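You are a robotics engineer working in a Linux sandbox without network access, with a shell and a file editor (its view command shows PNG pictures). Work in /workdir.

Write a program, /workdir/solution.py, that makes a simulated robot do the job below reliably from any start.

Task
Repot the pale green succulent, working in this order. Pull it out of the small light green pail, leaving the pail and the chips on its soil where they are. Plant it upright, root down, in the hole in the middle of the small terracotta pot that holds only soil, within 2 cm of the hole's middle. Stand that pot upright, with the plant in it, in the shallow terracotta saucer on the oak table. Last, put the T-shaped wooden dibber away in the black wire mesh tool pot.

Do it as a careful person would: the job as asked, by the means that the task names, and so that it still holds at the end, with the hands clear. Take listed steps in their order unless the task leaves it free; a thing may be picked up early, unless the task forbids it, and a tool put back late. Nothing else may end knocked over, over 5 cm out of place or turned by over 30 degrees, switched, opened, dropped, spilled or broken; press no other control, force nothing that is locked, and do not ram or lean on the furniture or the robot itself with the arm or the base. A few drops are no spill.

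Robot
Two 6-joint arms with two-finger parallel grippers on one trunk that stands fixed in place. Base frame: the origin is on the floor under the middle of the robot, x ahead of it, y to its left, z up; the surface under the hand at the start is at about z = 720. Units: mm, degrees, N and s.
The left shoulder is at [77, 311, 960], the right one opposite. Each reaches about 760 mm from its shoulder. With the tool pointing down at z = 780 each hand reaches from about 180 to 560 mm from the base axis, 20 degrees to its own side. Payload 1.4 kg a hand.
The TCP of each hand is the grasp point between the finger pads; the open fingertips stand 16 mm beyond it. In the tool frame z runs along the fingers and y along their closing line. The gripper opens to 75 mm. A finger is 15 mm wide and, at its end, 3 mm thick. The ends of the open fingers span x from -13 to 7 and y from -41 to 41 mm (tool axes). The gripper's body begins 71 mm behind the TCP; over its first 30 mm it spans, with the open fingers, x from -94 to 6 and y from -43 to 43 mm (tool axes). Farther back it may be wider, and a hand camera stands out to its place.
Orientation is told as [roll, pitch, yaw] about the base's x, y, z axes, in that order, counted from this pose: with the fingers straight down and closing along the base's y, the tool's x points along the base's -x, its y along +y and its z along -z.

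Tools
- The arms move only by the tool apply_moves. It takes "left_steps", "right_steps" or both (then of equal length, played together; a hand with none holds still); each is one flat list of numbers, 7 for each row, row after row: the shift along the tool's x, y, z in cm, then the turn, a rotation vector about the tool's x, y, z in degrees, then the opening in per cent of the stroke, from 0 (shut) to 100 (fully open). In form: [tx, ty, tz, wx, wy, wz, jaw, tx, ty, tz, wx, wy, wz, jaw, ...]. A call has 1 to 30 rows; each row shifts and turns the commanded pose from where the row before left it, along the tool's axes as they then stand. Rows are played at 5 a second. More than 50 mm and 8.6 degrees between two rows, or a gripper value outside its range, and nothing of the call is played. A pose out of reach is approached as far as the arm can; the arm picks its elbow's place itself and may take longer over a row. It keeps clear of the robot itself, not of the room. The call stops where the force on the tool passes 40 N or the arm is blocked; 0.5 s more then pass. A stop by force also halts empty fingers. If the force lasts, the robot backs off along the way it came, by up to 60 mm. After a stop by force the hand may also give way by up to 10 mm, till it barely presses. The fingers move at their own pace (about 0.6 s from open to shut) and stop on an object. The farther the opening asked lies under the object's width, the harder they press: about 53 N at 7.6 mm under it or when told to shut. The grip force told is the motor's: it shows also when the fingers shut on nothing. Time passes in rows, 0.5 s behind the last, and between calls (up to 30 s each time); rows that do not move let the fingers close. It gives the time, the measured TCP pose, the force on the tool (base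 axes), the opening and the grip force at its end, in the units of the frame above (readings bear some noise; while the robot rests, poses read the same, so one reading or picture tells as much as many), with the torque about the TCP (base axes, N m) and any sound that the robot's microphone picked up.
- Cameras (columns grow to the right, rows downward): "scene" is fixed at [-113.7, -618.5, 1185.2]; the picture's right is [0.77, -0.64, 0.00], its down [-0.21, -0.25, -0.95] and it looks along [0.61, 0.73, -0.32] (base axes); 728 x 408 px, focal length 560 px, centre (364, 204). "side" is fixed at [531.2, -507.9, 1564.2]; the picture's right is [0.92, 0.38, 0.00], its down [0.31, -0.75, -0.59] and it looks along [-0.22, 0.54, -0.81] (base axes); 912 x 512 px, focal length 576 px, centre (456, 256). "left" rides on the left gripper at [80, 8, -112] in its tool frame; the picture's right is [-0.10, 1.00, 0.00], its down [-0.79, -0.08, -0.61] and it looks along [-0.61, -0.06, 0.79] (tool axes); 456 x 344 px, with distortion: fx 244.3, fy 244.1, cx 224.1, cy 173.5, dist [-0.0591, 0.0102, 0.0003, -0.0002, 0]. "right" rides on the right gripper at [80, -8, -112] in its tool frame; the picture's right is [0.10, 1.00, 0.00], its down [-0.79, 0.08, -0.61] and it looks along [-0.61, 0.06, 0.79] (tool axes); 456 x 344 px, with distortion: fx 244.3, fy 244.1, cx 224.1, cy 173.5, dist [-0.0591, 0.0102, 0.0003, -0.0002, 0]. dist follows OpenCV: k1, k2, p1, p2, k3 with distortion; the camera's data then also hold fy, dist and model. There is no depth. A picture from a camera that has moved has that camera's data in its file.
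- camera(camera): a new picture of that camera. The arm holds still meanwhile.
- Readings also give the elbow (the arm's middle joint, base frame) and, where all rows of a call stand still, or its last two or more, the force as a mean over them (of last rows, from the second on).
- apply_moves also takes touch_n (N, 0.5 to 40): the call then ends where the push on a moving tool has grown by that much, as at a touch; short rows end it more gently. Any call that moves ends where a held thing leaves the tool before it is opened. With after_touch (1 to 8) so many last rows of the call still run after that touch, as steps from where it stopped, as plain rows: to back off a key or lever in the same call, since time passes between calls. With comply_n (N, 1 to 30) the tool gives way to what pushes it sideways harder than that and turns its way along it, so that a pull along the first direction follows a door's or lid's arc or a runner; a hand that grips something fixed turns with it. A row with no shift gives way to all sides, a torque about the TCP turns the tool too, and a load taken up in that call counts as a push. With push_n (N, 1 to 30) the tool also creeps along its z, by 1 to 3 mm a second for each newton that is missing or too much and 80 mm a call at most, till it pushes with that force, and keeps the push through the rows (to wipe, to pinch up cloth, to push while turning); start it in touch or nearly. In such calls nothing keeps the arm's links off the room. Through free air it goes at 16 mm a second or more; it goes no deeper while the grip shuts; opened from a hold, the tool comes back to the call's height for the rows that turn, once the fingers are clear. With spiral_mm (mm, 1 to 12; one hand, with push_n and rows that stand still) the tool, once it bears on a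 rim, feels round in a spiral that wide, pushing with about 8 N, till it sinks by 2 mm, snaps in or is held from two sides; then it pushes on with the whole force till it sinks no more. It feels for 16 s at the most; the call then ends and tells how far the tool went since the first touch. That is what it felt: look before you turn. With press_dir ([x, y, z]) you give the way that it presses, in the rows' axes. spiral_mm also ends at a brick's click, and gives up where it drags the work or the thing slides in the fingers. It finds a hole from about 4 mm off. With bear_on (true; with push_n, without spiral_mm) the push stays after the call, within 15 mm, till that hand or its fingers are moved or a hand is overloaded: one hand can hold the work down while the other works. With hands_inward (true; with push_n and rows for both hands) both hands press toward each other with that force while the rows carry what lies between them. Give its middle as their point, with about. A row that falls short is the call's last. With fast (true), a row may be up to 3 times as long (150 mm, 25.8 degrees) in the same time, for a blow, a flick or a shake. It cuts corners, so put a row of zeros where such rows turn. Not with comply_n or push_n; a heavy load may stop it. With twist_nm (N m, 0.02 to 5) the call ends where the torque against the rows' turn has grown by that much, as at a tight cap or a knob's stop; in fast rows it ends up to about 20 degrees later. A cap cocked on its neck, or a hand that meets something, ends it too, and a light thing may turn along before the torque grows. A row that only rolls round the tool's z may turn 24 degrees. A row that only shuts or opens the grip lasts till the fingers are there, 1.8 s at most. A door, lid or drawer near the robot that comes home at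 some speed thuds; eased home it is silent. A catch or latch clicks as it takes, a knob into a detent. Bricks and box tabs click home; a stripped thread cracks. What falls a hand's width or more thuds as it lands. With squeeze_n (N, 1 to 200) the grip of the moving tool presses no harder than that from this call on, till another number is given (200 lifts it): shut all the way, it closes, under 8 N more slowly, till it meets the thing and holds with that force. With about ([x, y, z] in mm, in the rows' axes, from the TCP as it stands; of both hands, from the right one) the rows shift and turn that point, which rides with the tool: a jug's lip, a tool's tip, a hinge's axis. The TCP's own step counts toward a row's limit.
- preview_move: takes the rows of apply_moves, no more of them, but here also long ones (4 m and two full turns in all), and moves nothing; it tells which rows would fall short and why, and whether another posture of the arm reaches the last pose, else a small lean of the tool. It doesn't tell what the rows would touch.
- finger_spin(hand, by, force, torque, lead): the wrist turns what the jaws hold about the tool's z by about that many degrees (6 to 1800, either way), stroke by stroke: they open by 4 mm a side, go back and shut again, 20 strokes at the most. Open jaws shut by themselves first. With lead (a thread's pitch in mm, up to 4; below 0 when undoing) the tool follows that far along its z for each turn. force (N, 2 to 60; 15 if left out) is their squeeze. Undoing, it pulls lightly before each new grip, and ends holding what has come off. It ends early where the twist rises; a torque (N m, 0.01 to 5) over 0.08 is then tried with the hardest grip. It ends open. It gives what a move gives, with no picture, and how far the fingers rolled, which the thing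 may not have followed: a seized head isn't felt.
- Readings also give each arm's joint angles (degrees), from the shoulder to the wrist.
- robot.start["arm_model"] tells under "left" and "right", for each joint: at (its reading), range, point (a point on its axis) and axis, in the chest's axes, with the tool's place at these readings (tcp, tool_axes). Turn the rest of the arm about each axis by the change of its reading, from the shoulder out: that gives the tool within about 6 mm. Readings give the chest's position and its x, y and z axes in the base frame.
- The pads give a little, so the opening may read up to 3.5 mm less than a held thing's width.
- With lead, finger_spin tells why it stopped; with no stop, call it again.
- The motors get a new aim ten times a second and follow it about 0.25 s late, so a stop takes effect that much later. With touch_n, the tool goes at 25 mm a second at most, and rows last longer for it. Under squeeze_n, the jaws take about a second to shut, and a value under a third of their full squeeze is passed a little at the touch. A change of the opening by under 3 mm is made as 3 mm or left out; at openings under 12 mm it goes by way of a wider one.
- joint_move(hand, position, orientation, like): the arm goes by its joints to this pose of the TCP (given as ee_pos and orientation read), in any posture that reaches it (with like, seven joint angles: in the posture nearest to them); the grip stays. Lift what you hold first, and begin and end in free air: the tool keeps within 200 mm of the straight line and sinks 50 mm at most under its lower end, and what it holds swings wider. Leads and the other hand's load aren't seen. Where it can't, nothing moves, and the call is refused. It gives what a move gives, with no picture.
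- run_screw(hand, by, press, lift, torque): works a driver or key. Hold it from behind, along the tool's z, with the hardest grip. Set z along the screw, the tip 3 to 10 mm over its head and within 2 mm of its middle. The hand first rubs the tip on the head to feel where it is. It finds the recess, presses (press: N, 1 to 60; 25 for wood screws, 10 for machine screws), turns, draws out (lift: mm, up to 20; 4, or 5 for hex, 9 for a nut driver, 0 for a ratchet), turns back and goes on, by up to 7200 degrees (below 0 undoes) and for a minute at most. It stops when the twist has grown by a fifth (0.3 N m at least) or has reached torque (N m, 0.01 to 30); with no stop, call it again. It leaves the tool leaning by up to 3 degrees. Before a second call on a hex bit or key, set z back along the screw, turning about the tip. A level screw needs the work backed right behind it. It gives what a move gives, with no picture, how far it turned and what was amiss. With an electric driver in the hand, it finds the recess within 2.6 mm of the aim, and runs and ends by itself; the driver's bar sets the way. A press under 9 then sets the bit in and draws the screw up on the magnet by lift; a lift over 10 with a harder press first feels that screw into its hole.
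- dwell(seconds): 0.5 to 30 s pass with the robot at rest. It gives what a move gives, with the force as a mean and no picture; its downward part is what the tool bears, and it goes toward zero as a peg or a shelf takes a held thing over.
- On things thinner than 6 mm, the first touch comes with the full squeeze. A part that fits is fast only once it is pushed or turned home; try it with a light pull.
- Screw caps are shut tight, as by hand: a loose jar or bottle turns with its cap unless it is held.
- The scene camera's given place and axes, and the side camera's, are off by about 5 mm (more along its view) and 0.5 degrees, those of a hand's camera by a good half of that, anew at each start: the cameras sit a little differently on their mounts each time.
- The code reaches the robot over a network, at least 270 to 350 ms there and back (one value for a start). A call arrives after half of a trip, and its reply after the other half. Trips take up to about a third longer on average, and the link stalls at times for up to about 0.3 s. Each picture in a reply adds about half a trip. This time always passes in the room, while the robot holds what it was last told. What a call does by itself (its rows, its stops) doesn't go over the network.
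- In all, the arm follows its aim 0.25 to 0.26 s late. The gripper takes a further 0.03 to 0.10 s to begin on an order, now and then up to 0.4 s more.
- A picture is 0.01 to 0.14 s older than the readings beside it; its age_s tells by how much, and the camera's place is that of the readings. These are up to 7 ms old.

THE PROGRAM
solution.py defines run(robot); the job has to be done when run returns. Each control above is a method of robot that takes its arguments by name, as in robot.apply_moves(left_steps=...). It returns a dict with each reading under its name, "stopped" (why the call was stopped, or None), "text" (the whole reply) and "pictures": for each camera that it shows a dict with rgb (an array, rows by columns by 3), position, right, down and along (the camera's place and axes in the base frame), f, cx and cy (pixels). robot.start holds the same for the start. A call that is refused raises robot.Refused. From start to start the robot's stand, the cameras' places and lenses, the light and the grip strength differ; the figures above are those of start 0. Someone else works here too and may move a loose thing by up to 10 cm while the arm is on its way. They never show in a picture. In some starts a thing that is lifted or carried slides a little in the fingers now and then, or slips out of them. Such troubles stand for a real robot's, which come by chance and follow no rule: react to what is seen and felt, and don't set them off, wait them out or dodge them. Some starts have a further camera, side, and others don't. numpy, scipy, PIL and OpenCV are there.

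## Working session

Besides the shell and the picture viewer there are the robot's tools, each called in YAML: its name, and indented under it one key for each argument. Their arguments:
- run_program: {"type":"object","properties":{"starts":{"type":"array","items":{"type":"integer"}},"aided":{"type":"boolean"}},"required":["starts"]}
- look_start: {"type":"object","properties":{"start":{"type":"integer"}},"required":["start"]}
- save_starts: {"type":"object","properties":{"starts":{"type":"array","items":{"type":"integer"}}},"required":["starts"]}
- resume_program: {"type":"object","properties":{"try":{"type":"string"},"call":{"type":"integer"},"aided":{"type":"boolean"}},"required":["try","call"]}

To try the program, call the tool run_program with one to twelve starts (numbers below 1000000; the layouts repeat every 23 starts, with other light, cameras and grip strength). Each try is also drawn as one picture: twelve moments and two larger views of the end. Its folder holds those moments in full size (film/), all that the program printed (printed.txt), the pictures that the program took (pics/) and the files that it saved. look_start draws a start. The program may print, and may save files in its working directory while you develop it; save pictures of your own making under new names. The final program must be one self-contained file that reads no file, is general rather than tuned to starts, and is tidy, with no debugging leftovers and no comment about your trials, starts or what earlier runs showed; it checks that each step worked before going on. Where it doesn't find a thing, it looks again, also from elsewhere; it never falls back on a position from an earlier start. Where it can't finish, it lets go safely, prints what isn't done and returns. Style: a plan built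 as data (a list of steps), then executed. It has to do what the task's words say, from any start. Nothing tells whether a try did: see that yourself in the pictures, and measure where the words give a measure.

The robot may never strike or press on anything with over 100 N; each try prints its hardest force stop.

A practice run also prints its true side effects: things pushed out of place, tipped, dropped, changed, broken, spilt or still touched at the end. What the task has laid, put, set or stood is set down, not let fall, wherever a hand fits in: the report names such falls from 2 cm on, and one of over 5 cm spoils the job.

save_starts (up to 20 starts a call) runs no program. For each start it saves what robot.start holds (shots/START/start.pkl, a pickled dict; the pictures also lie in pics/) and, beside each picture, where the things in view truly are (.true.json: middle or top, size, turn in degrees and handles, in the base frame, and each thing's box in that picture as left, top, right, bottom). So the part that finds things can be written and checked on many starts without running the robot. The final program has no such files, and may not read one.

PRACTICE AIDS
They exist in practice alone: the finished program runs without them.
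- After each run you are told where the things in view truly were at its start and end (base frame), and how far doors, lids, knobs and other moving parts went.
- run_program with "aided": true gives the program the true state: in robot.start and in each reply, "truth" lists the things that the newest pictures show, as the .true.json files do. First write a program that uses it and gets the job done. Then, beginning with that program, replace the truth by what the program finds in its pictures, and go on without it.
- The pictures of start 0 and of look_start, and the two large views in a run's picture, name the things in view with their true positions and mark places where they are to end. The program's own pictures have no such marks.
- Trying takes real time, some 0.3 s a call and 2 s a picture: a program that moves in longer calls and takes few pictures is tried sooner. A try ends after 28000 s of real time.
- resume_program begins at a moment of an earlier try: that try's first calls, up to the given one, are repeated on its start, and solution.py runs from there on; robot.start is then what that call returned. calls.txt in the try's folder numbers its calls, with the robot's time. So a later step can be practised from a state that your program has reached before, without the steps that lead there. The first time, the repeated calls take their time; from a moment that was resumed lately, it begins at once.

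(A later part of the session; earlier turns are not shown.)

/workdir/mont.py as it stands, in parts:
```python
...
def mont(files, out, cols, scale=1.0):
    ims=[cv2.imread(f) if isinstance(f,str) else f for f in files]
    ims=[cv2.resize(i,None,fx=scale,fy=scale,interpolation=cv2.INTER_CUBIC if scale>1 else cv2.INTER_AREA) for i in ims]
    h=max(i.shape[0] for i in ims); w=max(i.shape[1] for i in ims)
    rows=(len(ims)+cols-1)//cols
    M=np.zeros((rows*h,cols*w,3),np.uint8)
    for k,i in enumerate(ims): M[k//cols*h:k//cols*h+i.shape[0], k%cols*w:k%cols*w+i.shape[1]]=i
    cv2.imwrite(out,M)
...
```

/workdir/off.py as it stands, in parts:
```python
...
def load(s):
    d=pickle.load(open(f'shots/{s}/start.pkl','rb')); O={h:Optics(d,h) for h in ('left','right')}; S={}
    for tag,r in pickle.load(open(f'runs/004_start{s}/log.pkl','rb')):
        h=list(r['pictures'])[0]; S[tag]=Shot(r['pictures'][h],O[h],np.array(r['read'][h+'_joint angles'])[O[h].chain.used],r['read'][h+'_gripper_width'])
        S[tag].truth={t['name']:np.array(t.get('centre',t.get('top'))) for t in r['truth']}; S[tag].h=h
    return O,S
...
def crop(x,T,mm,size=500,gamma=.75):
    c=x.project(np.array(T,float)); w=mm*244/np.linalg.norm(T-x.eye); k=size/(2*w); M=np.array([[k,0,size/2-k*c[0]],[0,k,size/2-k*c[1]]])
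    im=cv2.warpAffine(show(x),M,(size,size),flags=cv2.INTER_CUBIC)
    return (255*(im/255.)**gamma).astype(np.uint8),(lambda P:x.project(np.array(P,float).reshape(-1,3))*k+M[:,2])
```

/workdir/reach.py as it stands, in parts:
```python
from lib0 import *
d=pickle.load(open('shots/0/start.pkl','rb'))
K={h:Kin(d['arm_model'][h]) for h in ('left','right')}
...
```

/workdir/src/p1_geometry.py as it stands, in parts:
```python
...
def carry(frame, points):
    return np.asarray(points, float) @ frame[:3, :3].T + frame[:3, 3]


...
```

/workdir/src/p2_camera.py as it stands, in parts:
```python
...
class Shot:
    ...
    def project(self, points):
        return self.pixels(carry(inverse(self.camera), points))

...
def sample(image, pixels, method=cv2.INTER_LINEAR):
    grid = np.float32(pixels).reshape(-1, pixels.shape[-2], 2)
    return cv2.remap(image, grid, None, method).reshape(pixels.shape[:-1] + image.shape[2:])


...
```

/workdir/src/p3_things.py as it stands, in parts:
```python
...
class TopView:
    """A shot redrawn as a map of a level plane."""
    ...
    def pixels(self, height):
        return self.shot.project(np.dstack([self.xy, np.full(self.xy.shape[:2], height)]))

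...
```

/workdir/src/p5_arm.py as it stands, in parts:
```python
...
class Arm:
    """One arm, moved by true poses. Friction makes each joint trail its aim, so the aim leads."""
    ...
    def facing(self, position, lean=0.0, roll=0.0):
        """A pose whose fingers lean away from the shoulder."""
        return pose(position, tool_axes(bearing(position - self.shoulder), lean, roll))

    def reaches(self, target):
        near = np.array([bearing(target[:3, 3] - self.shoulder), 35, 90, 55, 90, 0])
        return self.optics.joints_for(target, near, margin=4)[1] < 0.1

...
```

```bash
cd /workdir; cat src/p3_things.py; cat dev_head.py dev_ids.py exp_head.py
```

```text
# ------------------------------------------------------------------------------ finding things

# Colours as ranges of redness (100 log R/G) and yellowness (100 log G/B).
TERRACOTTA = ((28, 90), (16, 80))
SOIL = ((10, 33), (4, 29))
BLACK = ((-10, 16), (-10, 12))
PALE_GREEN = ((-25, 15), (18, 55))
LEAF = ((-45, 2), (30, 110))
PALE_WOOD = ((10, 34), (31, 62))


def has_colour(rgb, colour):
    logs = 100 * np.log(rgb + 4)
    (red_low, red_high), (yellow_low, yellow_high) = colour
    red, yellow = logs[..., 0] - logs[..., 1], logs[..., 1] - logs[..., 2]
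    return (red > red_low) & (red < red_high) & (yellow > yellow_low) & (yellow < yellow_high)


@dataclass(frozen=True)
class Edge:
    """One side of a ring of round wire; arc counts from the point nearest to the camera."""
    radius: float
    height: float
    side: float  # half the wire's thickness: above 0 its outer side, below 0 its inner side
    arc: tuple
    mix: tuple
    sign: int  # 1 where the mix grows outward, -1 where it falls
    contrast: float


@dataclass(frozen=True)
class Patch:
    """A ring-shaped area, and the least share of it that has a colour."""
    radii: tuple
    height: float
    colour: tuple
    share: float
    arc: tuple = (0, 180)


@dataclass(frozen=True)
class Vessel:
    name: str
    radius: float
    height: float
    edges: tuple
    patches: tuple


PAIL = Vessel("green pail", 38, 57,
              (Edge(35.8, 57, -1.0, (0, 75), GREEN, 1, 3), Edge(36.9, 57, 1.0, (70, 180), GREEN, -1, 4)),
              (Patch((0, 10), 62, LEAF, 0.5), Patch((35.5, 37), 56, PALE_GREEN, 0.4)))
POT = Vessel("small terracotta pot", 36, 66,
             (Edge(34, 64, -2.0, (0, 95), RED, 1, 10), Edge(34, 64, 2.0, (70, 180), RED, -1, 4)),
             (Patch((8, 24), 56, SOIL, 0.7), Patch((33.5, 35), 65, TERRACOTTA, 0.6)))
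PLANTED_POT = Vessel("planted pot", 36, 66, POT.edges,
                     (Patch((0, 12), 72, LEAF, 0.4), POT.patches[1]))
SAUCER = Vessel("saucer", 75, 28,
                (Edge(72.2, 27, -2.5, (0, 180), RED, 1, 1.5), Edge(72.2, 27, 2.5, (50, 180), RED, -1, 2)),
                (Patch((40, 72), 20, TERRACOTTA, 0.6),))
MESH_POT = Vessel("mesh pot", 40, 98,
                  (Edge(38.5, 94, -2.0, (60, 180), WARM, -1, 3), Edge(39.5, 94, 2.0, (60, 180), WARM, 1, 3),
                   Edge(40, 0, 1.0, (0, 100), WARM, 1, 5)),
                  (Patch((0, 30), 3, BLACK, 0.6),))


def ring_angles(arc, facing, step=5):
    half = np.arange(arc[0] + step / 2, arc[1], step)
    angles = np.radians(facing + np.r_[half, -half])
    return np.c_[np.cos(angles), np.sin(angles), np.zeros(len(angles))]


def edge_pixels(shot, edge, foot, spokes):
    """Where an edge of a vessel standing at foot appears, and its outward normals."""
    points = foot + edge.radius * spokes + edge.height * UP
    pixels = shot.project(points)
    along = shot.project(points + np.cross(UP, spokes)) - pixels
    normals = unit(along[:, ::-1] * [1, -1])
    normals *= np.sign((normals * (shot.project(points + spokes) - pixels)).sum(1, keepdims=True))
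    scale = shot.focal[0] / ((points - shot.eye) @ shot.camera[:3, 2])
    return pixels + normals * (edge.side * scale)[:, None], normals


def fit_vessel(shot, vessel, foot):
    """Moves a vessel's foot till its edges lie on the picture's. Returns it and the share that fit."""
    foot, start = np.array(foot, float), np.array(foot, float)
    spokes = [ring_angles(edge.arc, bearing(shot.eye - foot)) for edge in vessel.edges]
    images = [edge.sign * shot.channel(edge.mix) for edge in vessel.edges]

    def outline(place):
        parts = [edge_pixels(shot, edge, place, each) for edge, each in zip(vessel.edges, spokes)]
        return [np.concatenate(column) for column in zip(*parts)]

    for reach in (5, 3, 2, 2):
        found, clear, seen = [], [], []
        for edge, each, image in zip(vessel.edges, spokes, images):
            pixels, normals = edge_pixels(shot, edge, foot, each)
            places, rise = find_edges(image, pixels, normals, reach)
            found.append(places)
            seen.append(shot.sees(pixels))
            clear.append(seen[-1] & (rise > edge.contrast))
        found, clear, seen = map(np.concatenate, (found, clear, seen))
        if clear.sum() < 15:
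            return foot, 0.0
        normals = outline(foot)[1]

        def misses(place):
            return np.r_[((outline(place)[0] - found) * normals).sum(1)[clear], (place - start) / 20]

        foot = least_squares(misses, foot, loss="cauchy", f_scale=reach / 5, max_nfev=8).x
    return foot, (np.abs(misses(foot)[:-3]) < 1.0).sum() / max(seen.sum(), 0.7 * len(seen))


def colours_match(shot, vessel, foot):
    for patch in vessel.patches:
        spokes = ring_angles(patch.arc, bearing(shot.eye - foot), 10)
        points = foot + patch.height * UP + np.linspace(*patch.radii, 5)[:, None, None] * spokes
        pixels = shot.project(points)
        seen = shot.sees(pixels)
        if seen.mean() < 0.4 or has_colour(sample(shot.rgb, pixels)[seen], patch.colour).mean() < patch.share:
            return False
    return True


class TopView:
    """A shot redrawn as a map of a level plane."""

    def __init__(self, shot, middle, span, cell):
        self.shot, self.cell = shot, cell
        steps = np.arange(-span, span, cell)
        self.xy = np.stack(np.meshgrid(middle[0] + steps, middle[1] + steps, indexing="ij"), -1)

    def pixels(self, height):
        return self.shot.project(np.dstack([self.xy, np.full(self.xy.shape[:2], height)]))

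    def ring(self, inner, outer):
        """A ring's weights, and the rows' and columns' part of its outward direction."""
        steps = np.arange(-np.ceil(outer / self.cell) - 1, np.ceil(outer / self.cell) + 2) * self.cell
        rows, columns = np.meshgrid(steps, steps, indexing="ij")
        radius = np.maximum(np.hypot(rows, columns), 1e-6)
        weights = np.clip(1 + np.minimum(radius - inner, outer - radius) / self.cell, 0, 1)
        return weights / weights.sum(), rows / radius, columns / radius


def vessel_candidates(view, vessel, table):
    """Places where the vessel's rings and colours both show."""
    score = 0.0
    for edge in vessel.edges:
        pixels = view.pixels(table + edge.height)
        image = sample(edge.sign * view.shot.channel(edge.mix), pixels)
        slopes = np.gradient(cv2.GaussianBlur(image, (0, 0), 0.7))
        gain = view.shot.sees(pixels) / (np.hypot(*slopes) + edge.contrast)
        weights, *outward = view.ring(edge.radius + edge.side, edge.radius + edge.side)
        score += sum(cv2.filter2D(slope * gain, -1, weights * part, borderType=cv2.BORDER_CONSTANT)
                     for slope, part in zip(slopes, outward)) / len(vessel.edges)
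    for patch in vessel.patches:
        pixels = view.pixels(table + patch.height)
        coloured = has_colour(sample(view.shot.rgb, pixels), patch.colour) & view.shot.sees(pixels)
        share = cv2.filter2D(np.float32(coloured), -1, view.ring(*patch.radii)[0])
        score *= np.minimum(1, share / (0.7 * patch.share))
    peaks = (score == ndimage.maximum_filter(score, 9)) & (score > 0.08)
    return [np.r_[xy, table] for xy in view.xy[peaks][np.argsort(-score[peaks])[:4]]]


def find_vessel(shot, vessel, table):
    """The foot of the vessel if the shot shows it, and how well it fits; else None."""
    middle = shot.on_plane([[shot.centre[0], 0.7 * shot.centre[1]]], table)[0]
    view = TopView(shot, middle, 1.1 * (shot.eye[2] - table), 2.5)
    best = None
    for guess in vessel_candidates(view, vessel, table):
        foot, fit = fit_vessel(shot, vessel, guess)
        standing = abs(foot[2] - table) < 4 + 0.03 * np.linalg.norm(foot - shot.eye)
        if standing and fit > (best[1] if best else 0.55) and colours_match(shot, vessel, foot):
            sight = foot + vessel.height * UP - shot.eye
            best = foot + sight * (table - foot[2]) / sight[2], fit
    return best


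# ---- dev logging (not part of the final program)
import pickle
np.set_printoptions(precision=1,suppress=True,linewidth=200)
LOG=[]; _f=open('dev.txt','w')
def say(*a): print(*a,file=_f,flush=True)
class Spy:
    def __init__(s,r): s.r=r; s.start=r.start; s.Refused=r.Refused; s.n=0; s.tag=''; s.truth={}; s.clock=0
    def __getattr__(s,name):
        f=getattr(s.r,name)
        def g(**k):
            r=f(**k); s.n+=1; s.clock=r.get('clock',s.clock)
            if r.get('pictures') and 'truth' in r: s.truth={t['name']:t for t in r['truth']}
            LOG.append((s.n,s.tag,name,k,{a:b for a,b in r.items() if a!='text' or r.get('stopped') or 'sound' in b or 'heard' in b})); return r
        return g
IDS={(260.8, 469.2, 1007.1): 0, (274.6, 441.9, 1007.0): 1, (256.8, 465.7, 1006.9): 2, (258.7, 467.9, 1008.1): 3, (277.4, 446.1, 1008.1): 4, (260.4, 470.0, 1008.6): 5, (258.0, 465.7, 1028.7): 6, (276.8, 443.0, 1007.1): 7, (254.3, 464.0, 1031.9): 8, (256.8, 465.0, 1007.6): 9, (276.4, 442.9, 1007.8): 10, (257.0, 465.7, 1006.2): 11, (275.6, 441.9, 1005.7): 12, (257.4, 465.3, 1006.5): 13, (275.9, 442.6, 1007.8): 14, (256.8, 465.8, 1006.8): 15, (275.0, 442.1, 1005.4): 16, (259.0, 468.5, 1008.7): 17, (278.9, 445.5, 1008.3): 18, (257.1, 466.1, 1006.3): 19, (260.0, 468.4, 1009.4): 20, (259.2, 469.7, 1006.7): 21, (258.5, 468.0, 1007.7): 22, (261.2, 469.5, 1007.3): 23, (275.5, 442.6, 1007.1): 24, (256.6, 465.4, 1006.3): 25, (257.0, 465.2, 1005.9): 26, (277.1, 444.2, 1007.7): 27, (259.7, 469.5, 1008.1): 28, (260.7, 468.4, 1008.6): 29, (278.2, 445.5, 1008.8): 30, (259.5, 468.4, 1007.9): 31, (256.5, 465.2, 1006.4): 32, (276.3, 442.6, 1008.2): 33, (259.4, 469.3, 1007.3): 34, (276.9, 443.1, 1005.8): 35, (258.7, 468.1, 1007.6): 36, (276.1, 443.0, 1007.6): 37, (260.1, 470.1, 1008.3): 38, (274.8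, 442.2, 1005.7): 39}
def start_no(robot): return min(IDS.items(),key=lambda kv:np.linalg.norm(np.array(kv[0])-robot.start['left_ee_pos']))[1]
SURVEY={'right':[((330,-200,1000),10,0,0),((330,-60,1000),15,0,0),((400,-200,980),0,0,0),((400,-100,960),0,-40,75),((400,-130,960),20,40,75),((390,-150,940),-10,-60,75)],
 'left':[((330,330,1000),10,0,0),((340,150,1000),10,0,0),((340,0,1000),10,0,0),((380,0,930),0,30,75),((360,40,940),15,-10,75),((420,170,950),10,-45,75)]}
def run(robot):
    robot=Spy(robot)
    try: body(robot)
    finally: pickle.dump((LOG,robot.start),open('log.pkl','wb'))
def body(robot):
    A={h:Arm(robot,h) for h in ('right','left')}; L,R=A['left'],A['right']; shots=[]
    for h,a in A.items():
        for i,(p,lean,roll,jaw) in enumerate(SURVEY[h]):
            T=a.facing(np.array(p,float),lean,roll); a.jaw=jaw
            if i==0: a.jump(T); a.set_jaw(jaw)
            else: a.move(T)
            shots.append(a.shoot()); say(h,i,(a.tool-T)[:3,3])
        calibrate_mount(a.optics,[x for x in shots if x.optics is a.optics])
        if a is R: a.move(a.facing(np.array([280,-330,1000.])))
    for x in shots: x.locate(); x.mask_gripper()
    P=calibrate_joints([R.optics,L.optics],shots); table=np.median(P[np.abs(P[:,2]-720)<6,2]); say('table',table,R.optics.errors,L.optics.errors)
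    def tr(n): t=robot.truth.get(n); return t and (t['centre'],t['tilt'],t['yaw'])
    pail=find_vessel(shots[-1],PAIL,table)[0]; say('pail',pail,tr('green pail'))
```

```bash
cd /workdir; cat exp4.py; echo ------; cat exp5.py; echo ------; cat off.py; echo -----; cat v12.py v13.py; cat mont.py; ls runs | tail -20; ls tmp | head -80
```

```text
    out=unit((pail-L.shoulder)*[1,1,0])
    robot.tag='view'; L.move(L.facing(pail+[0,0,140]-10*out,5,-15)); x=L.shoot(); pail=find_vessel(x,PAIL,table)[0]
    c=pail+[-3.5,-1.5,0]; AZ,SQ={2:(-4,8),5:(8,8),8:(18,8),11:(12,14)}[start_no(robot)]; say('AZ',AZ,SQ)
    G=pose(c+[0,0,54],tool_axes(AZ,18))@pose([-1,0,-FINGERTIP])
    robot.tag='grip'; L.jaw=55; L.move(moved(G,35*UP),speed=80); L.settle(moved(G,25*UP)); L.shoot(); L.settle(G,speed=25,within=1.3); L.shoot(); say('down',(L.tool-G)[:3,3],tr('pale green succulent'),tr('green pail'))
    L.set_jaw(0,SQ); L.shoot(); say('grip',L.opening,(L.tool-G)[:3,3],tr('pale green succulent'),tr('green pail'))
    H=inverse(L.tool)@pose(c+[0,0,28])
    L.move(moved(G,40*UP),speed=20,free=False); L.shoot(); say('up',L.opening,tr('pale green succulent'),tr('green pail'))
    pot=find_vessel(shots[-2],POT,table)[0]
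    def over(pot,h): return pose(pot+h*UP,turn(UP*(bearing(pot-L.shoulder)-AZ)))@inverse(H)
    robot.tag='carry'
    L.move(moved(G,100*UP-20*out),moved(G,130*UP-110*out),over(pot,130),speed=80); x=L.shoot(); pot=find_vessel(x,POT,table)[0]
    L.settle(over(pot,85)); x=L.shoot(); f=find_vessel(x,POT,table); say('pot',pot,f,tr('small terracotta pot'),tr('pale green succulent')); pot=f[0]
    robot.tag='scan'; f=heading(bearing(pot-L.shoulder)); g=np.cross(UP,f)
    for a,b in ((0,0),(1.5,0),(-1.5,0),(0,1.5),(0,-1.5),(3,0),(-3,0),(0,3),(0,-3),(0,0)):
        p=pot+a*f+b*g
        L.move(over(p,68),speed=40); L.settle(over(p,62),0.8,speed=25); L.shoot(); e0=(L.tool@H)[:3,3]-pot
        s=L.move(over(p,49),speed=12,free=False); L.shoot(); e=(L.tool@H)[:3,3]-pot
        say((a,b),np.array([e0@f,e0@g,e0[2]]),np.array([e@f,e@g,e[2]]),L.opening,tr('pale green succulent'),s)
        if s: break
------
    out=unit((pail-L.shoulder)*[1,1,0])
    robot.tag='view'; L.move(L.facing(pail+[0,0,140]-10*out,5,30)); x=L.shoot(); pail=find_vessel(x,PAIL,table)[0]
    for AZ,LEAN,h,df in {5:[(20,15,54,0),(20,15,56,0),(20,15,56,2),(20,15,56,-2),(20,15,58,0),(20,15,60,0)],8:[(14,15,56,0),(26,15,56,0),(20,10,56,0),(20,10,58,0),(26,15,58,0),(26,15,60,0)]}[start_no(robot)]:
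        def grasp(p): return pose(p+[-4.7,0,h]+df*heading(AZ)-2.0*heading(AZ+90)-5*heading(AZ),tool_axes(AZ,LEAN))@pose([-7,0,-FINGERTIP])
        robot.tag='hover'; L.jaw=55; L.move(moved(grasp(pail),45*UP),speed=80); L.move(moved(grasp(pail),24*UP),speed=40); x=L.shoot()
        pail=fit_vessel(x,PAIL,pail)[0]; pail-=[0,0,1.2]; G=grasp(pail)
        robot.tag='grip'; L.settle(moved(G,16*UP),1.2,speed=30); L.move(G,speed=15); e0=(L.tool-G)[:3,3]; L.shoot()
        L.set_jaw(0,10); L.shoot(); w=L.opening; e1=(L.tool-G)[:3,3]; T=L.tool; t0=tr('pale green succulent')
        robot.tag='stress'; L.move(moved(T,30*UP),speed=20,free=False); L.shoot(); t1=tr('pale green succulent'); d=10*heading(AZ+180)
        s=L.move(moved(T,30*UP+d),moved(T,13*UP+d),speed=15,free=False); e2=(L.tool-T)[2,3]; s=s or L.move(moved(T,30*UP+d),speed=20,free=False); L.shoot(); t2=tr('pale green succulent')
        say((AZ,LEAN,h,df),pail,e0,e1,'w',w,L.opening,'stall %.1f'%e2,t0,t1[1:],t2[1:],s)
        if s or t2[1]>4: break
        L.settle(moved(T,28*UP),1,speed=20); L.move(T,speed=15,free=False); L.set_jaw(55); L.move(moved(T,30*UP),speed=40)
------
# offline harness
import pickle, glob, time, sys
for f in sorted(glob.glob('/workdir/src/p*.py')): exec(compile(open(f).read(),f,'exec'))
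np.set_printoptions(precision=1,suppress=True,linewidth=220,formatter={'float':'{:5.1f}'.format})
from mont import mont
def load(s):
    d=pickle.load(open(f'shots/{s}/start.pkl','rb')); O={h:Optics(d,h) for h in ('left','right')}; S={}
    for tag,r in pickle.load(open(f'runs/004_start{s}/log.pkl','rb')):
        h=list(r['pictures'])[0]; S[tag]=Shot(r['pictures'][h],O[h],np.array(r['read'][h+'_joint angles'])[O[h].chain.used],r['read'][h+'_gripper_width'])
        S[tag].truth={t['name']:np.array(t.get('centre',t.get('top'))) for t in r['truth']}; S[tag].h=h
    return O,S
def show(shot,s=1): return cv2.resize(np.ascontiguousarray(np.clip(shot.rgb,0,255).astype(np.uint8)[...,::-1]),None,fx=s,fy=s,interpolation=cv2.INTER_CUBIC)
def dots(im,uv,s,col=(0,255,255),r=1):
    for u in uv: cv2.circle(im,tuple(np.round(((u+.5)*s-.5)*8).astype(int).tolist()),8*r,col,-1,cv2.LINE_AA,3)
def replay(run,cal=12):
    LOG,st=pickle.load(open(f'runs/{run}/log.pkl','rb')); O={h:Optics(st,h) for h in ('right','left')}; S={}; last=st
    for n,tag,name,k,r in LOG:
        if 'clock' in r and 'left_ee_pos' in r: last=r
        if name=='camera':
            h=k['camera']; x=Shot(r['pictures'][h],O[h],np.array(last[h+'_joint angles'])[O[h].chain.used],last[h+'_gripper_width']); x.h=h; x.tag=tag; x.n=n
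            x.T={t['name']:t for t in r.get('truth',[])}; x.truth={t['name']:np.array(t.get('centre',t.get('top'))) for t in r.get('truth',[])}; S[n]=x
    use=list(S.values())[:cal]
    for h in O: calibrate_mount(O[h],[x for x in use if x.h==h])
    for x in S.values(): x.locate(); x.mask_gripper()
    P=calibrate_joints(list(O.values()),use)
    for x in S.values(): x.locate()
    return O,S,np.median(P[np.abs(P[:,2]-720)<6,2])
def crop(x,T,mm,size=500,gamma=.75):
    c=x.project(np.array(T,float)); w=mm*244/np.linalg.norm(T-x.eye); k=size/(2*w); M=np.array([[k,0,size/2-k*c[0]],[0,k,size/2-k*c[1]]])
    im=cv2.warpAffine(show(x),M,(size,size),flags=cv2.INTER_CUBIC)
    return (255*(im/255.)**gamma).astype(np.uint8),(lambda P:x.project(np.array(P,float).reshape(-1,3))*k+M[:,2])
-----
from off import *
ALL=pickle.load(open('tmp/cal.pkl','rb')); O,S8,table=pickle.load(open('tmp/r8.pkl','rb'))
V=[(S8[n],table,'8/%d'%n) for n in (29,31,33,35)]+[(ALL[s][1]['pail4'],np.median(ALL[s][2][np.abs(ALL[s][2][:,2]-720)<6,2]),'d%d'%s) for s in (0,1,3,10)]
out=[]
for x,table,name in V:
    pail=find_vessel(x,PAIL,table)[0]; tv=TopView(x,pail,36,.4); rgb=sample(x.rgb,tv.pixels(table+64),cv2.INTER_CUBIC).clip(0,255)
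    m=has_colour(rgb,((-45,8),(28,120)))&(rgb[...,1]>25); m=cv2.morphologyEx(np.uint8(m),cv2.MORPH_OPEN,cv2.getStructuringElement(2,(5,5)))
    m&=(np.linalg.norm(tv.xy-pail[:2],axis=-1)<33); lab,n=ndimage.label(m); m=ndimage.binary_fill_holes(lab==1+np.bincount(lab.ravel())[1:].argmax())
    P=tv.xy[m]; c=P.mean(0); W=[]
    for az in range(-50,51,5):
        u=(P-c)@heading(az+90)[:2]; v=(P-c)@heading(az)[:2]; k=np.abs(v)<4; W.append(u[k].max()-u[k].min())
    print(name,c-pail[:2],int(m.sum()*.16),np.round(W).astype(int))
    im=np.uint8(255*(rgb/255)**.75)[...,::-1].copy(); im[m^ndimage.binary_erosion(m)]=(255,0,255); out.append(cv2.resize(np.ascontiguousarray(im[::-1,::-1]),(450,450)))
print(' '*22,np.arange(-50,51,5)); mont(out,'tmp/m1.png',4)
from off import *
ALL=pickle.load(open('tmp/cal.pkl','rb')); O,S8,table=pickle.load(open('tmp/r8.pkl','rb'))
V=[(S8[n],table,'8/%d'%n) for n in (29,31,33,35)]+[(ALL[s][1]['pail4'],np.median(ALL[s][2][np.abs(ALL[s][2][:,2]-720)<6,2]),'d%d'%s) for s in ALL]
R=[pickle.load(open(f'tmp/010_start{s}.pkl','rb')) for s in (5,8,11)]
V+=[(list(S.values())[k],t,'h%d'%k) for O,S,t in R for k in (11,13)]
for x,table,name in V:
    pail=find_vessel(x,PAIL,table)[0]; tv=TopView(x,pail,36,.4); rgb=sample(x.rgb,tv.pixels(table+63),cv2.INTER_CUBIC).clip(0,255)
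    m=has_colour(rgb,((-45,8),(28,120)))&(rgb[...,1]>25); m=cv2.morphologyEx(np.uint8(m),cv2.MORPH_OPEN,cv2.getStructuringElement(2,(5,5)))
    m&=(np.linalg.norm(tv.xy-pail[:2],axis=-1)<33); lab,n=ndimage.label(m); m=ndimage.binary_fill_holes(lab==1+np.bincount(lab.ravel())[1:].argmax())
    P=tv.xy[m]; c=P.mean(0); W=[]; A=range(-35,46,4)
    for az in A:
        u=(P-c)@heading(az+90)[:2]; v=(P-c)@heading(az)[:2]; r=[]
        for sg in (1,-1):
            f,mid,b=[(sg*u)[np.abs(v-k)<3.3].max() for k in (-6.6,0,6.6)]; r.append(max(f,mid,b)-min(f,b))
        W.append(min(r))
    print('%5s'%name,c-pail[:2],np.round(W).astype(int),A[8+np.argmin(W[8:])])
print(np.array(A))
for O,S,t in R:
    L=list(S.values()); print('table %.1f'%t,[fit_vessel(x,PAIL,find_vessel(x,PAIL,t)[0])[0] for x in L[12:15]],'corner z %.1f'%carry(L[15].tool,[7,0,16.])[2])
print([(fit_vessel(S['pail3'],PAIL,find_vessel(S['pail3'],PAIL,720)[0])[0][2]-np.median(P[np.abs(P[:,2]-720)<6,2])).round(1) for s,(O,S,P) in ALL.items()])
import sys, cv2, numpy as np
def mont(files, out, cols, scale=1.0):
    ims=[cv2.imread(f) if isinstance(f,str) else f for f in files]
    ims=[cv2.resize(i,None,fx=scale,fy=scale,interpolation=cv2.INTER_CUBIC if scale>1 else cv2.INTER_AREA) for i in ims]
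    h=max(i.shape[0] for i in ims); w=max(i.shape[1] for i in ims)
    rows=(len(ims)+cols-1)//cols
    M=np.zeros((rows*h,cols*w,3),np.uint8)
    for k,i in enumerate(ims): M[k//cols*h:k//cols*h+i.shape[0], k%cols*w:k%cols*w+i.shape[1]]=i
    cv2.imwrite(out,M)
if __name__=='__main__':
    mont(sys.argv[4:], sys.argv[1], int(sys.argv[2]), float(sys.argv[3]))
003_start2
004_start0
004_start1
004_start10
004_start2
004_start3
004_start4
004_start5
004_start8
005_start2
006_start2
007_start5
008_start5
009_start5
010_start11
010_start2
010_start5
010_start8
011_start5
011_start8
010_start11.pkl
010_start5.pkl
010_start8.pkl
011_start5.pkl
011_start8.pkl
cal.pkl
m1.png
m2.png
m3.png
r6.pkl
r8.pkl
```

View /workdir/start0/pics/000_side.png

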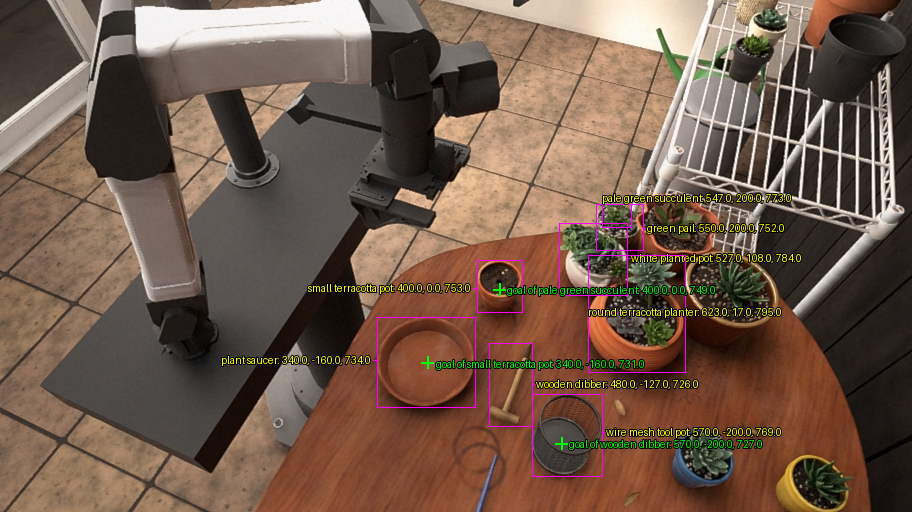

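```bash
cd /workdir; cat > v15.py <<'E'
from off import *
ALL=pickle.load(open('tmp/cal.pkl','rb'))
O,S,P=ALL[0]; print(list(S))
import json
print([t for t in json.load(open(glob.glob('shots/0/pics/*side.true.json')[0])) if 'dibber' in str(t) or 'mesh' in str(t) or 'saucer' in str(t)] if 1 else '')
for k,x in S.items():
    if 'wooden dibber' in x.truth: print(k,x.h,x.eye,x.project(x.truth['wooden dibber']))
E
python v15.py
```

```text
['start', 's1', 's2', 's3', 's4', 's5', 's6', 'pot1', 'pot2', 'sau1', 'sau2', 'dib1', 'dib2', 'mesh1', 'mesh2', 'l1', 'l2', 'l3', 'pail1', 'pail2', 'pail3', 'pail4', 'lpot1', 'lpot2', 'lpot3', 'lpot4']
[]
start right [179.7 -96.4 1121.0] [196.0 172.9]
s1 right [244.0 -241.5 1095.5] [228.0 130.5]
s2 right [255.6 -139.3 1086.0] [124.6  51.2]
s3 right [324.3 -230.1 1092.1] [244.8 128.4]
s4 right [321.0 -96.5 1073.6] [211.7 121.4]
s5 right [345.5 -223.9 1042.9] [208.6  47.1]
s6 right [337.6 -100.0 1058.0] [291.4 137.1]
pot1 right [325.3 -81.7 1014.6] [100.1  76.7]
pot2 right [330.6 -76.4 952.3] [ 70.3  84.1]
sau1 right [292.2 -190.7 1008.8] [191.2 166.2]
sau2 right [281.1 -196.3 945.7] [185.6 200.7]
dib1 right [387.0 -186.1 1014.1] [233.6 104.6]
dib2 right [427.2 -84.0 975.5] [263.3  68.7]
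mesh1 right [426.6 -228.4 1008.9] [313.3   6.1]
mesh2 right [418.1 -233.4 915.3] [407.2 -136.3]
l1 left [237.5 319.7 1108.7] [-38.2 122.1]
l2 left [258.0 201.1 1107.2] [138.7 172.2]
l3 left [278.2  77.9 1106.1] [227.1 142.2]
pail1 left [394.2 229.8 1036.0] [ -7.6 117.9]
pail2 left [430.9 224.1 966.1] [-71.7 122.6]
pail3 left [440.1 223.6 938.1] [-104.8 128.8]
pail4 left [480.1 278.4 1002.6] [ 89.7 232.3]
lpot1 left [299.1 101.7 1037.9] [195.5 169.1]
lpot2 left [324.1  78.6 949.3] [190.0 197.4]
lpot3 left [325.8  76.8 926.2] [188.7 205.7]
lpot4 left [300.4  20.0 1021.1] [154.5 178.5]
```

```bash
cd /workdir; ls shots/0 shots/0/pics; python - <<'E'
import json,glob
d=json.load(open(glob.glob('/workdir/shots/0/pics/*side*true.json')[0]))
for t in (d if isinstance(d,list) else d.get('things',d)): print(t)
E
cat > v15.py <<'E'
from off import *
ALL=pickle.load(open('tmp/cal.pkl','rb'))
out=[]
for s in (0,1,3,10):
    O,S,P=ALL[s]; table=np.median(P[np.abs(P[:,2]-720)<6,2])
    for k in ('s3','s4','dib1','dib2'):
        x=S[k]; tv=TopView(x,x.truth['wooden dibber'],90,.5); rgb=sample(x.rgb,tv.pixels(table+6),cv2.INTER_CUBIC).clip(0,255)
        out.append(np.ascontiguousarray(np.uint8(rgb)[::-1,::-1,::-1]))
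mont(out,'tmp/m1.png',4)
E
rm -f tmp/m1.png; python v15.py
```

```text
shots/0:
pics
start.pkl

shots/0/pics:
000_left.json
000_left.png
000_left.true.json
000_right.json
000_right.png
000_right.true.json
000_scene.json
000_scene.png
000_scene.true.json
000_side.json
000_side.png
000_side.true.json
{'name': 'green pail', 'centre': [550.0, 200.0, 752.0], 'size': [76.0, 76.0, 64.0], 'yaw': -90.0, 'tilt': 0, 'foot_top_z': [720.0, 784.0], 'box': [596, 204, 643, 250]}
{'name': 'pale green succulent', 'centre': [547.0, 200.0, 773.0], 'size': [50.0, 50.0, 49.0], 'yaw': -90.0, 'tilt': 0, 'foot_top_z': [748.0, 797.0], 'box': [602, 204, 631, 227]}
{'name': 'planting hole in the small terracotta pot', 'top': [400.0, 0.0, 749.0], 'size': [10.0, 10.0], 'yaw': -90.0}
{'name': 'small terracotta pot', 'centre': [400.0, 0.0, 753.0], 'size': [72.0, 72.0, 66.0], 'yaw': -90.0, 'tilt': 0, 'foot_top_z': [720.0, 786.0], 'box': [477, 260, 522, 312]}
{'name': 'plant saucer', 'centre': [340.0, -160.0, 734.0], 'size': [150.0, 150.0, 28.0], 'yaw': -90.0, 'tilt': 0, 'foot_top_z': [720.0, 748.0], 'box': [377, 317, 475, 407]}
{'name': 'wooden dibber', 'centre': [480.0, -127.0, 726.0], 'size': [139.0, 44.0, 14.0], 'yaw': -90.0, 'tilt': 1, 'foot_top_z': [717.0, 734.0], 'box': [489, 343, 532, 426]}
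{'name': 'wire mesh tool pot', 'centre': [570.0, -200.0, 769.0], 'size': [80.0, 80.0, 98.0], 'yaw': -90.0, 'tilt': 0, 'foot_top_z': [720.0, 818.0], 'box': [532, 394, 602, 476]}
{'name': 'white planted pot', 'centre': [527.0, 108.0, 784.0], 'size': [115.0, 121.0, 128.0], 'yaw': -90.0, 'tilt': 0, 'foot_top_z': [720.0, 848.0], 'box': [559, 223, 627, 295]}
{'name': 'round terracotta planter', 'centre': [623.0, 17.0, 795.0], 'size': [157.0, 147.0, 150.0], 'yaw': -90.0, 'tilt': 0, 'foot_top_z': [720.0, 870.0], 'box': [588, 255, 685, 372]}
```

View /workdir/tmp/m1.png

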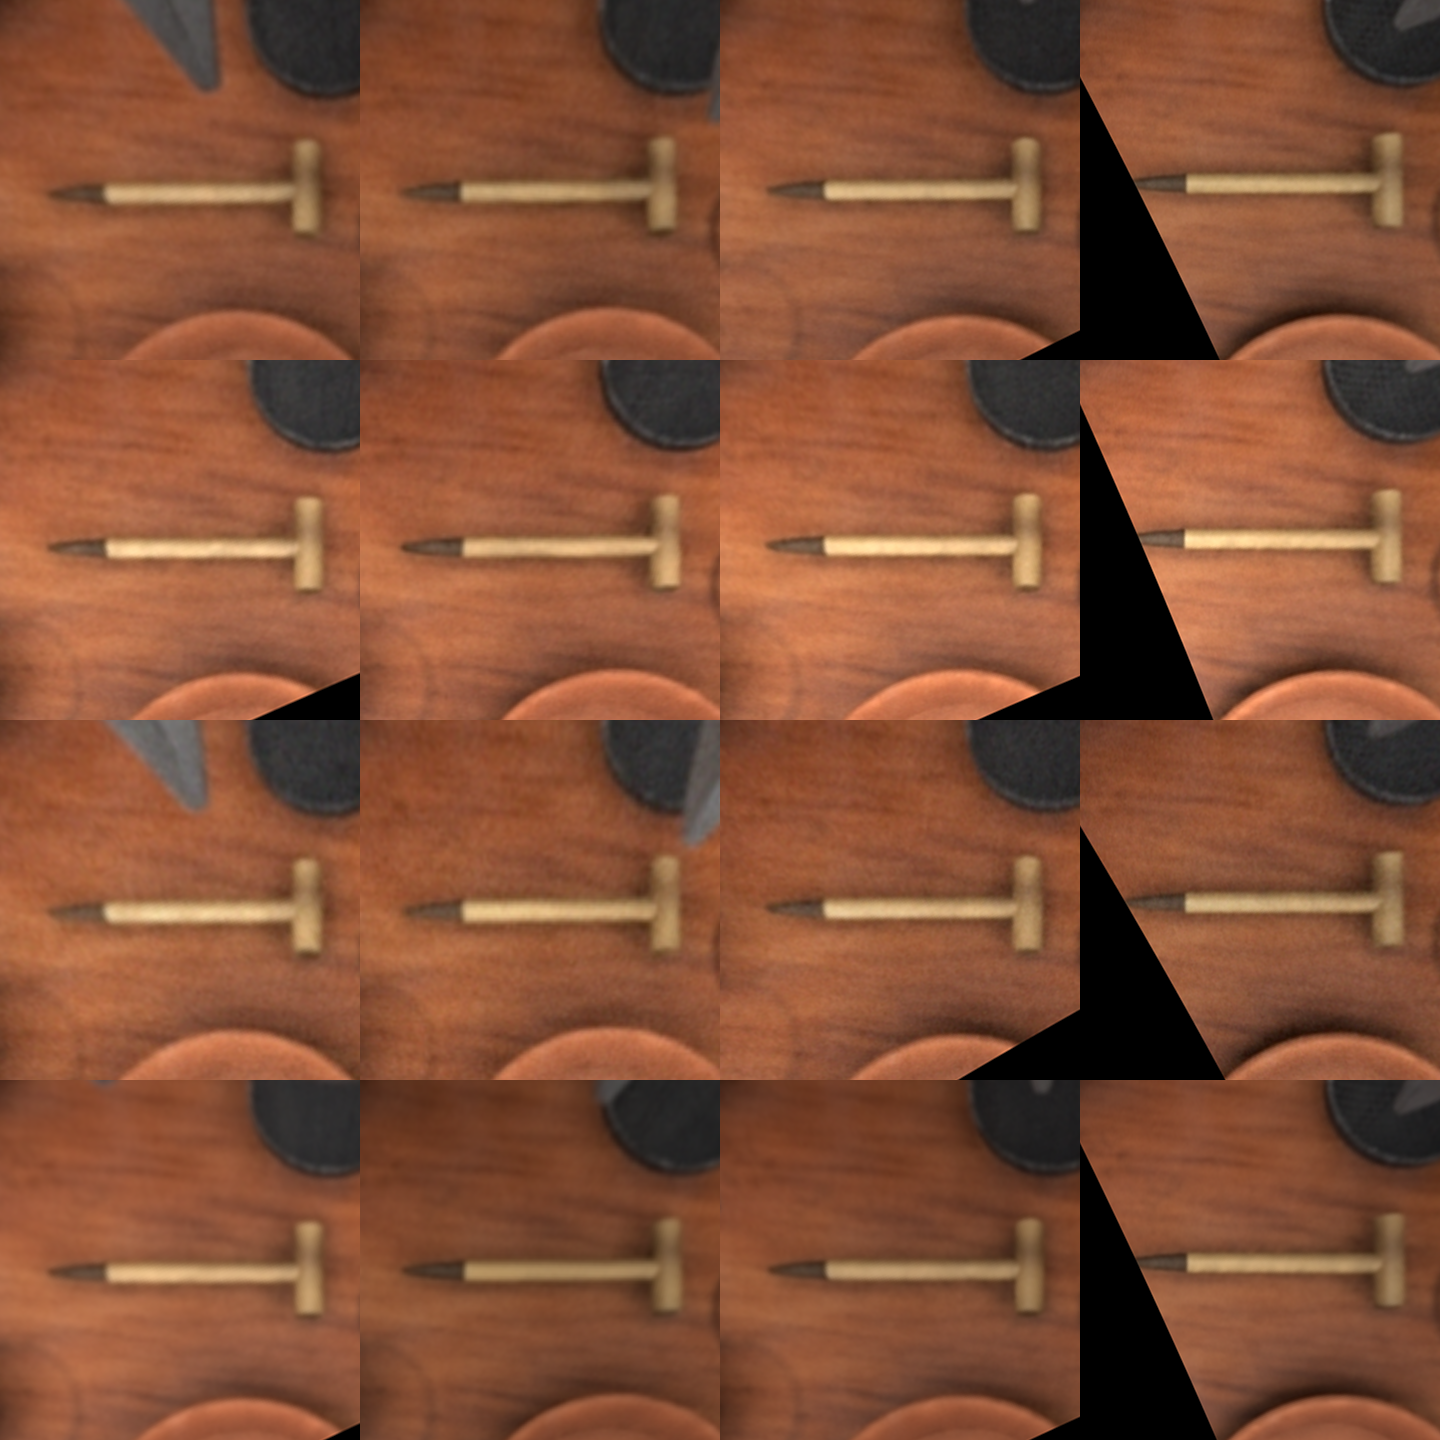

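```bash
cd /workdir; cat > v16.py <<'E'
from off import *
ALL=pickle.load(open('tmp/cal.pkl','rb'))
O,S,P=ALL[0]; out=[]
for k in ('l2','l3','pail1','s3'):
    x=S[k]; tv=TopView(x,np.array([450,0,720.]),330,1.); px=tv.pixels(720.); rgb=sample(x.rgb,px,cv2.INTER_CUBIC).clip(0,255)
    im=np.ascontiguousarray(np.uint8(rgb)[::-1,::-1,::-1])
    for g in range(-300,301,100):
        cv2.line(im,(330-g,0),(330-g,660),(255,255,255),1); cv2.putText(im,'y%d'%g,(332-g,12),0,.4,(0,255,255))
    for g in range(200,800,100):
        cv2.line(im,(0,330-(g-450)),(660,330-(g-450)),(255,255,255),1); cv2.putText(im,'x%d'%g,(2,328-(g-450)),0,.4,(0,255,255))
    if k=='s3':
        for p in P[(P[:,2]>745)&(P[:,2]<950)]: cv2.circle(im,(int(330-p[1]),int(330-(p[0]-450))),1,(0,255,0) if p[2]>820 else (255,128,0),-1)
    out.append(im)
mont(out,'tmp/m1.png',2)
d=pickle.load(open('shots/0/start.pkl','rb'))
class R: start=d
for side in ('left','right'):
    a=Arm(R,side); print(a.chain.limits.T, a.shoulder)
a=Arm(R,'left')
for lean in (0,5,15,25):
    print(lean,[max([r for r in range(200,700,10) if a.reaches(a.facing(a.shoulder*[1,1,0]+[r,0,z],lean))] or [0]) for z in (740,780,820,860,900,940,980)],
      [min([r for r in range(50,700,10) if a.reaches(a.facing(a.shoulder*[1,1,0]+[r,0,z],lean))] or [0]) for z in (740,820,900,980)])
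E
rm -f tmp/m1.png; python v16.py
```

```text
[[-148.0 -88.0   2.0 -88.0   2.0 -118.0]
 [173.0 118.0 175.0  88.0 178.0 118.0]] [ 60.1 299.9 919.1]
[[-148.0 -88.0   2.0 -88.0   2.0 -118.0]
 [173.0 118.0 175.0  88.0 178.0 118.0]] [ 60.1 -300.1 919.1]
0 [490, 480, 480, 460, 440, 410, 360] [80, 50, 50, 90]
5 [510, 500, 500, 490, 470, 440, 400] [100, 50, 50, 80]
15 [550, 550, 540, 530, 520, 500, 470] [140, 50, 50, 70]
25 [590, 590, 580, 570, 560, 550, 520] [190, 120, 50, 60]
```

View /workdir/tmp/m1.png

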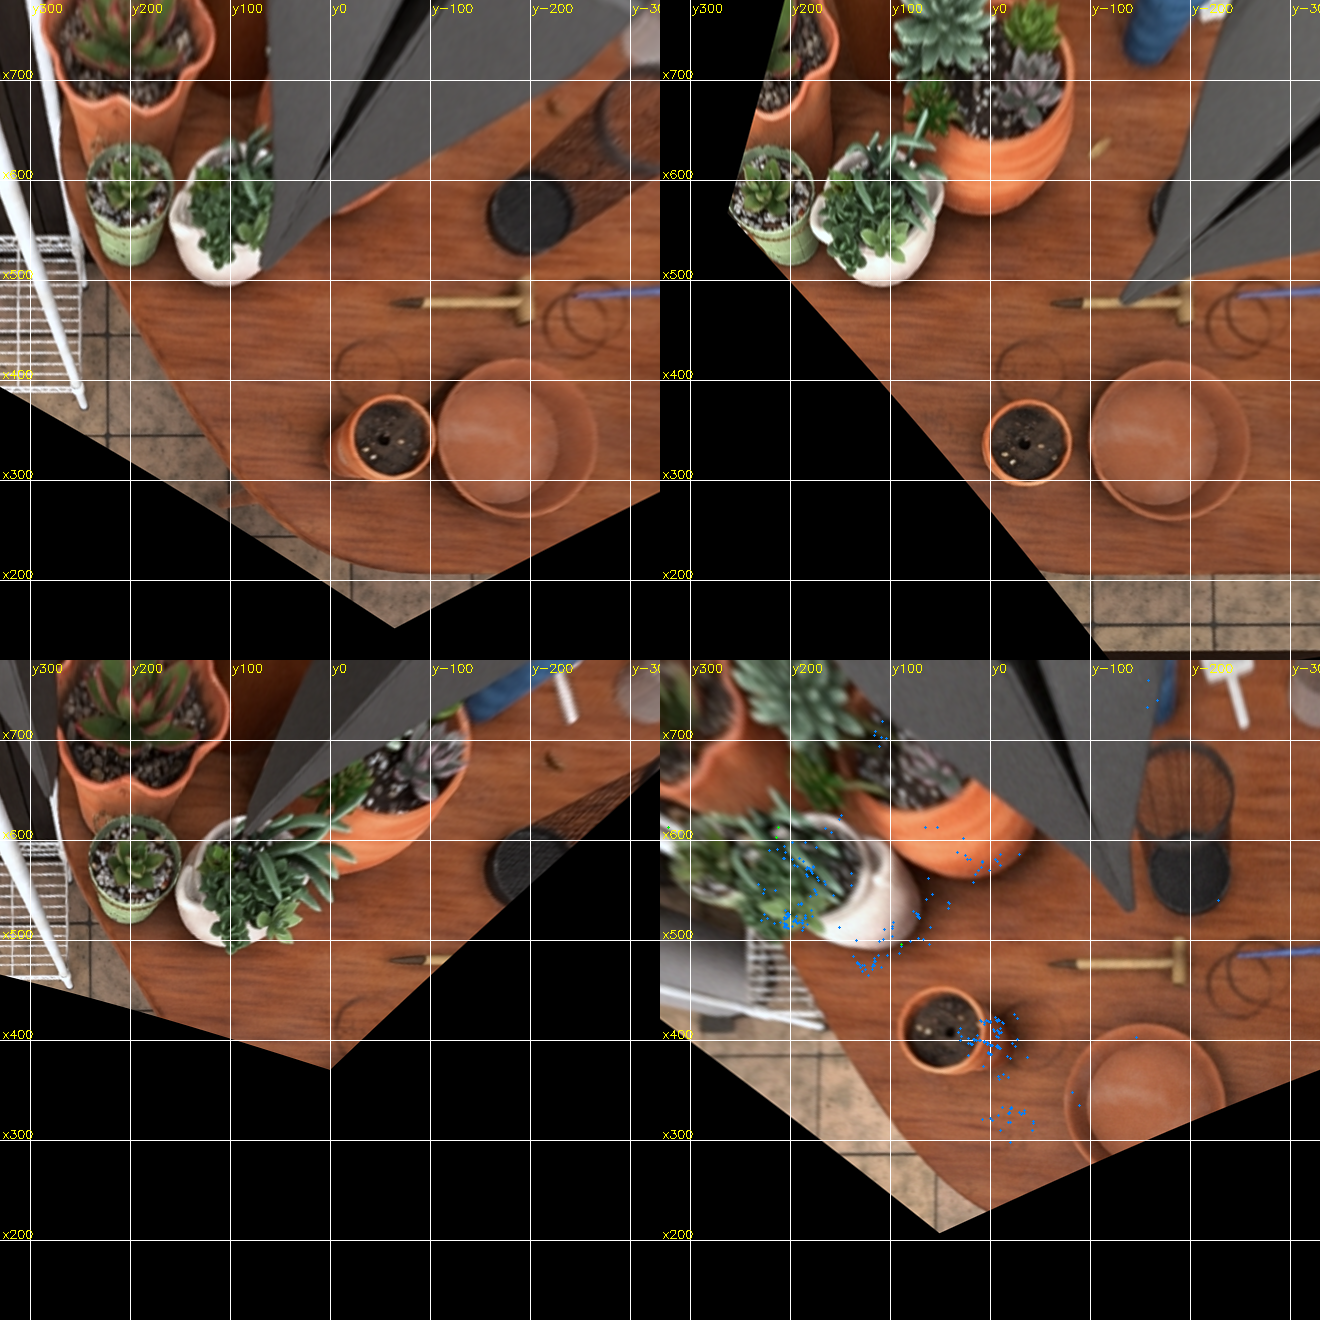

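```bash
cd /workdir; cat > v17.py <<'E'
from off import *
out=[]
for f,ks in (('tmp/010_start8.pkl',(15,16,17,18,19,20)),('tmp/010_start11.pkl',(15,16,17,18,19,20)),('tmp/010_start2.pkl',())):
    if not ks: continue
    O,S,t=pickle.load(open(f,'rb')); L=list(S.values())
    for k in ks:
        x=L[k]; im,pr=crop(x,carry(x.tool,[4,0,25.]),45,400); cv2.putText(im,'%s %d %s'%(f[8:],k,x.tag),(5,15),0,.5,(0,255,255)); out.append(im)
mont(out,'tmp/m1.png',4)
E
rm -f tmp/m1.png; python v17.py
```

```text
(no output)
```

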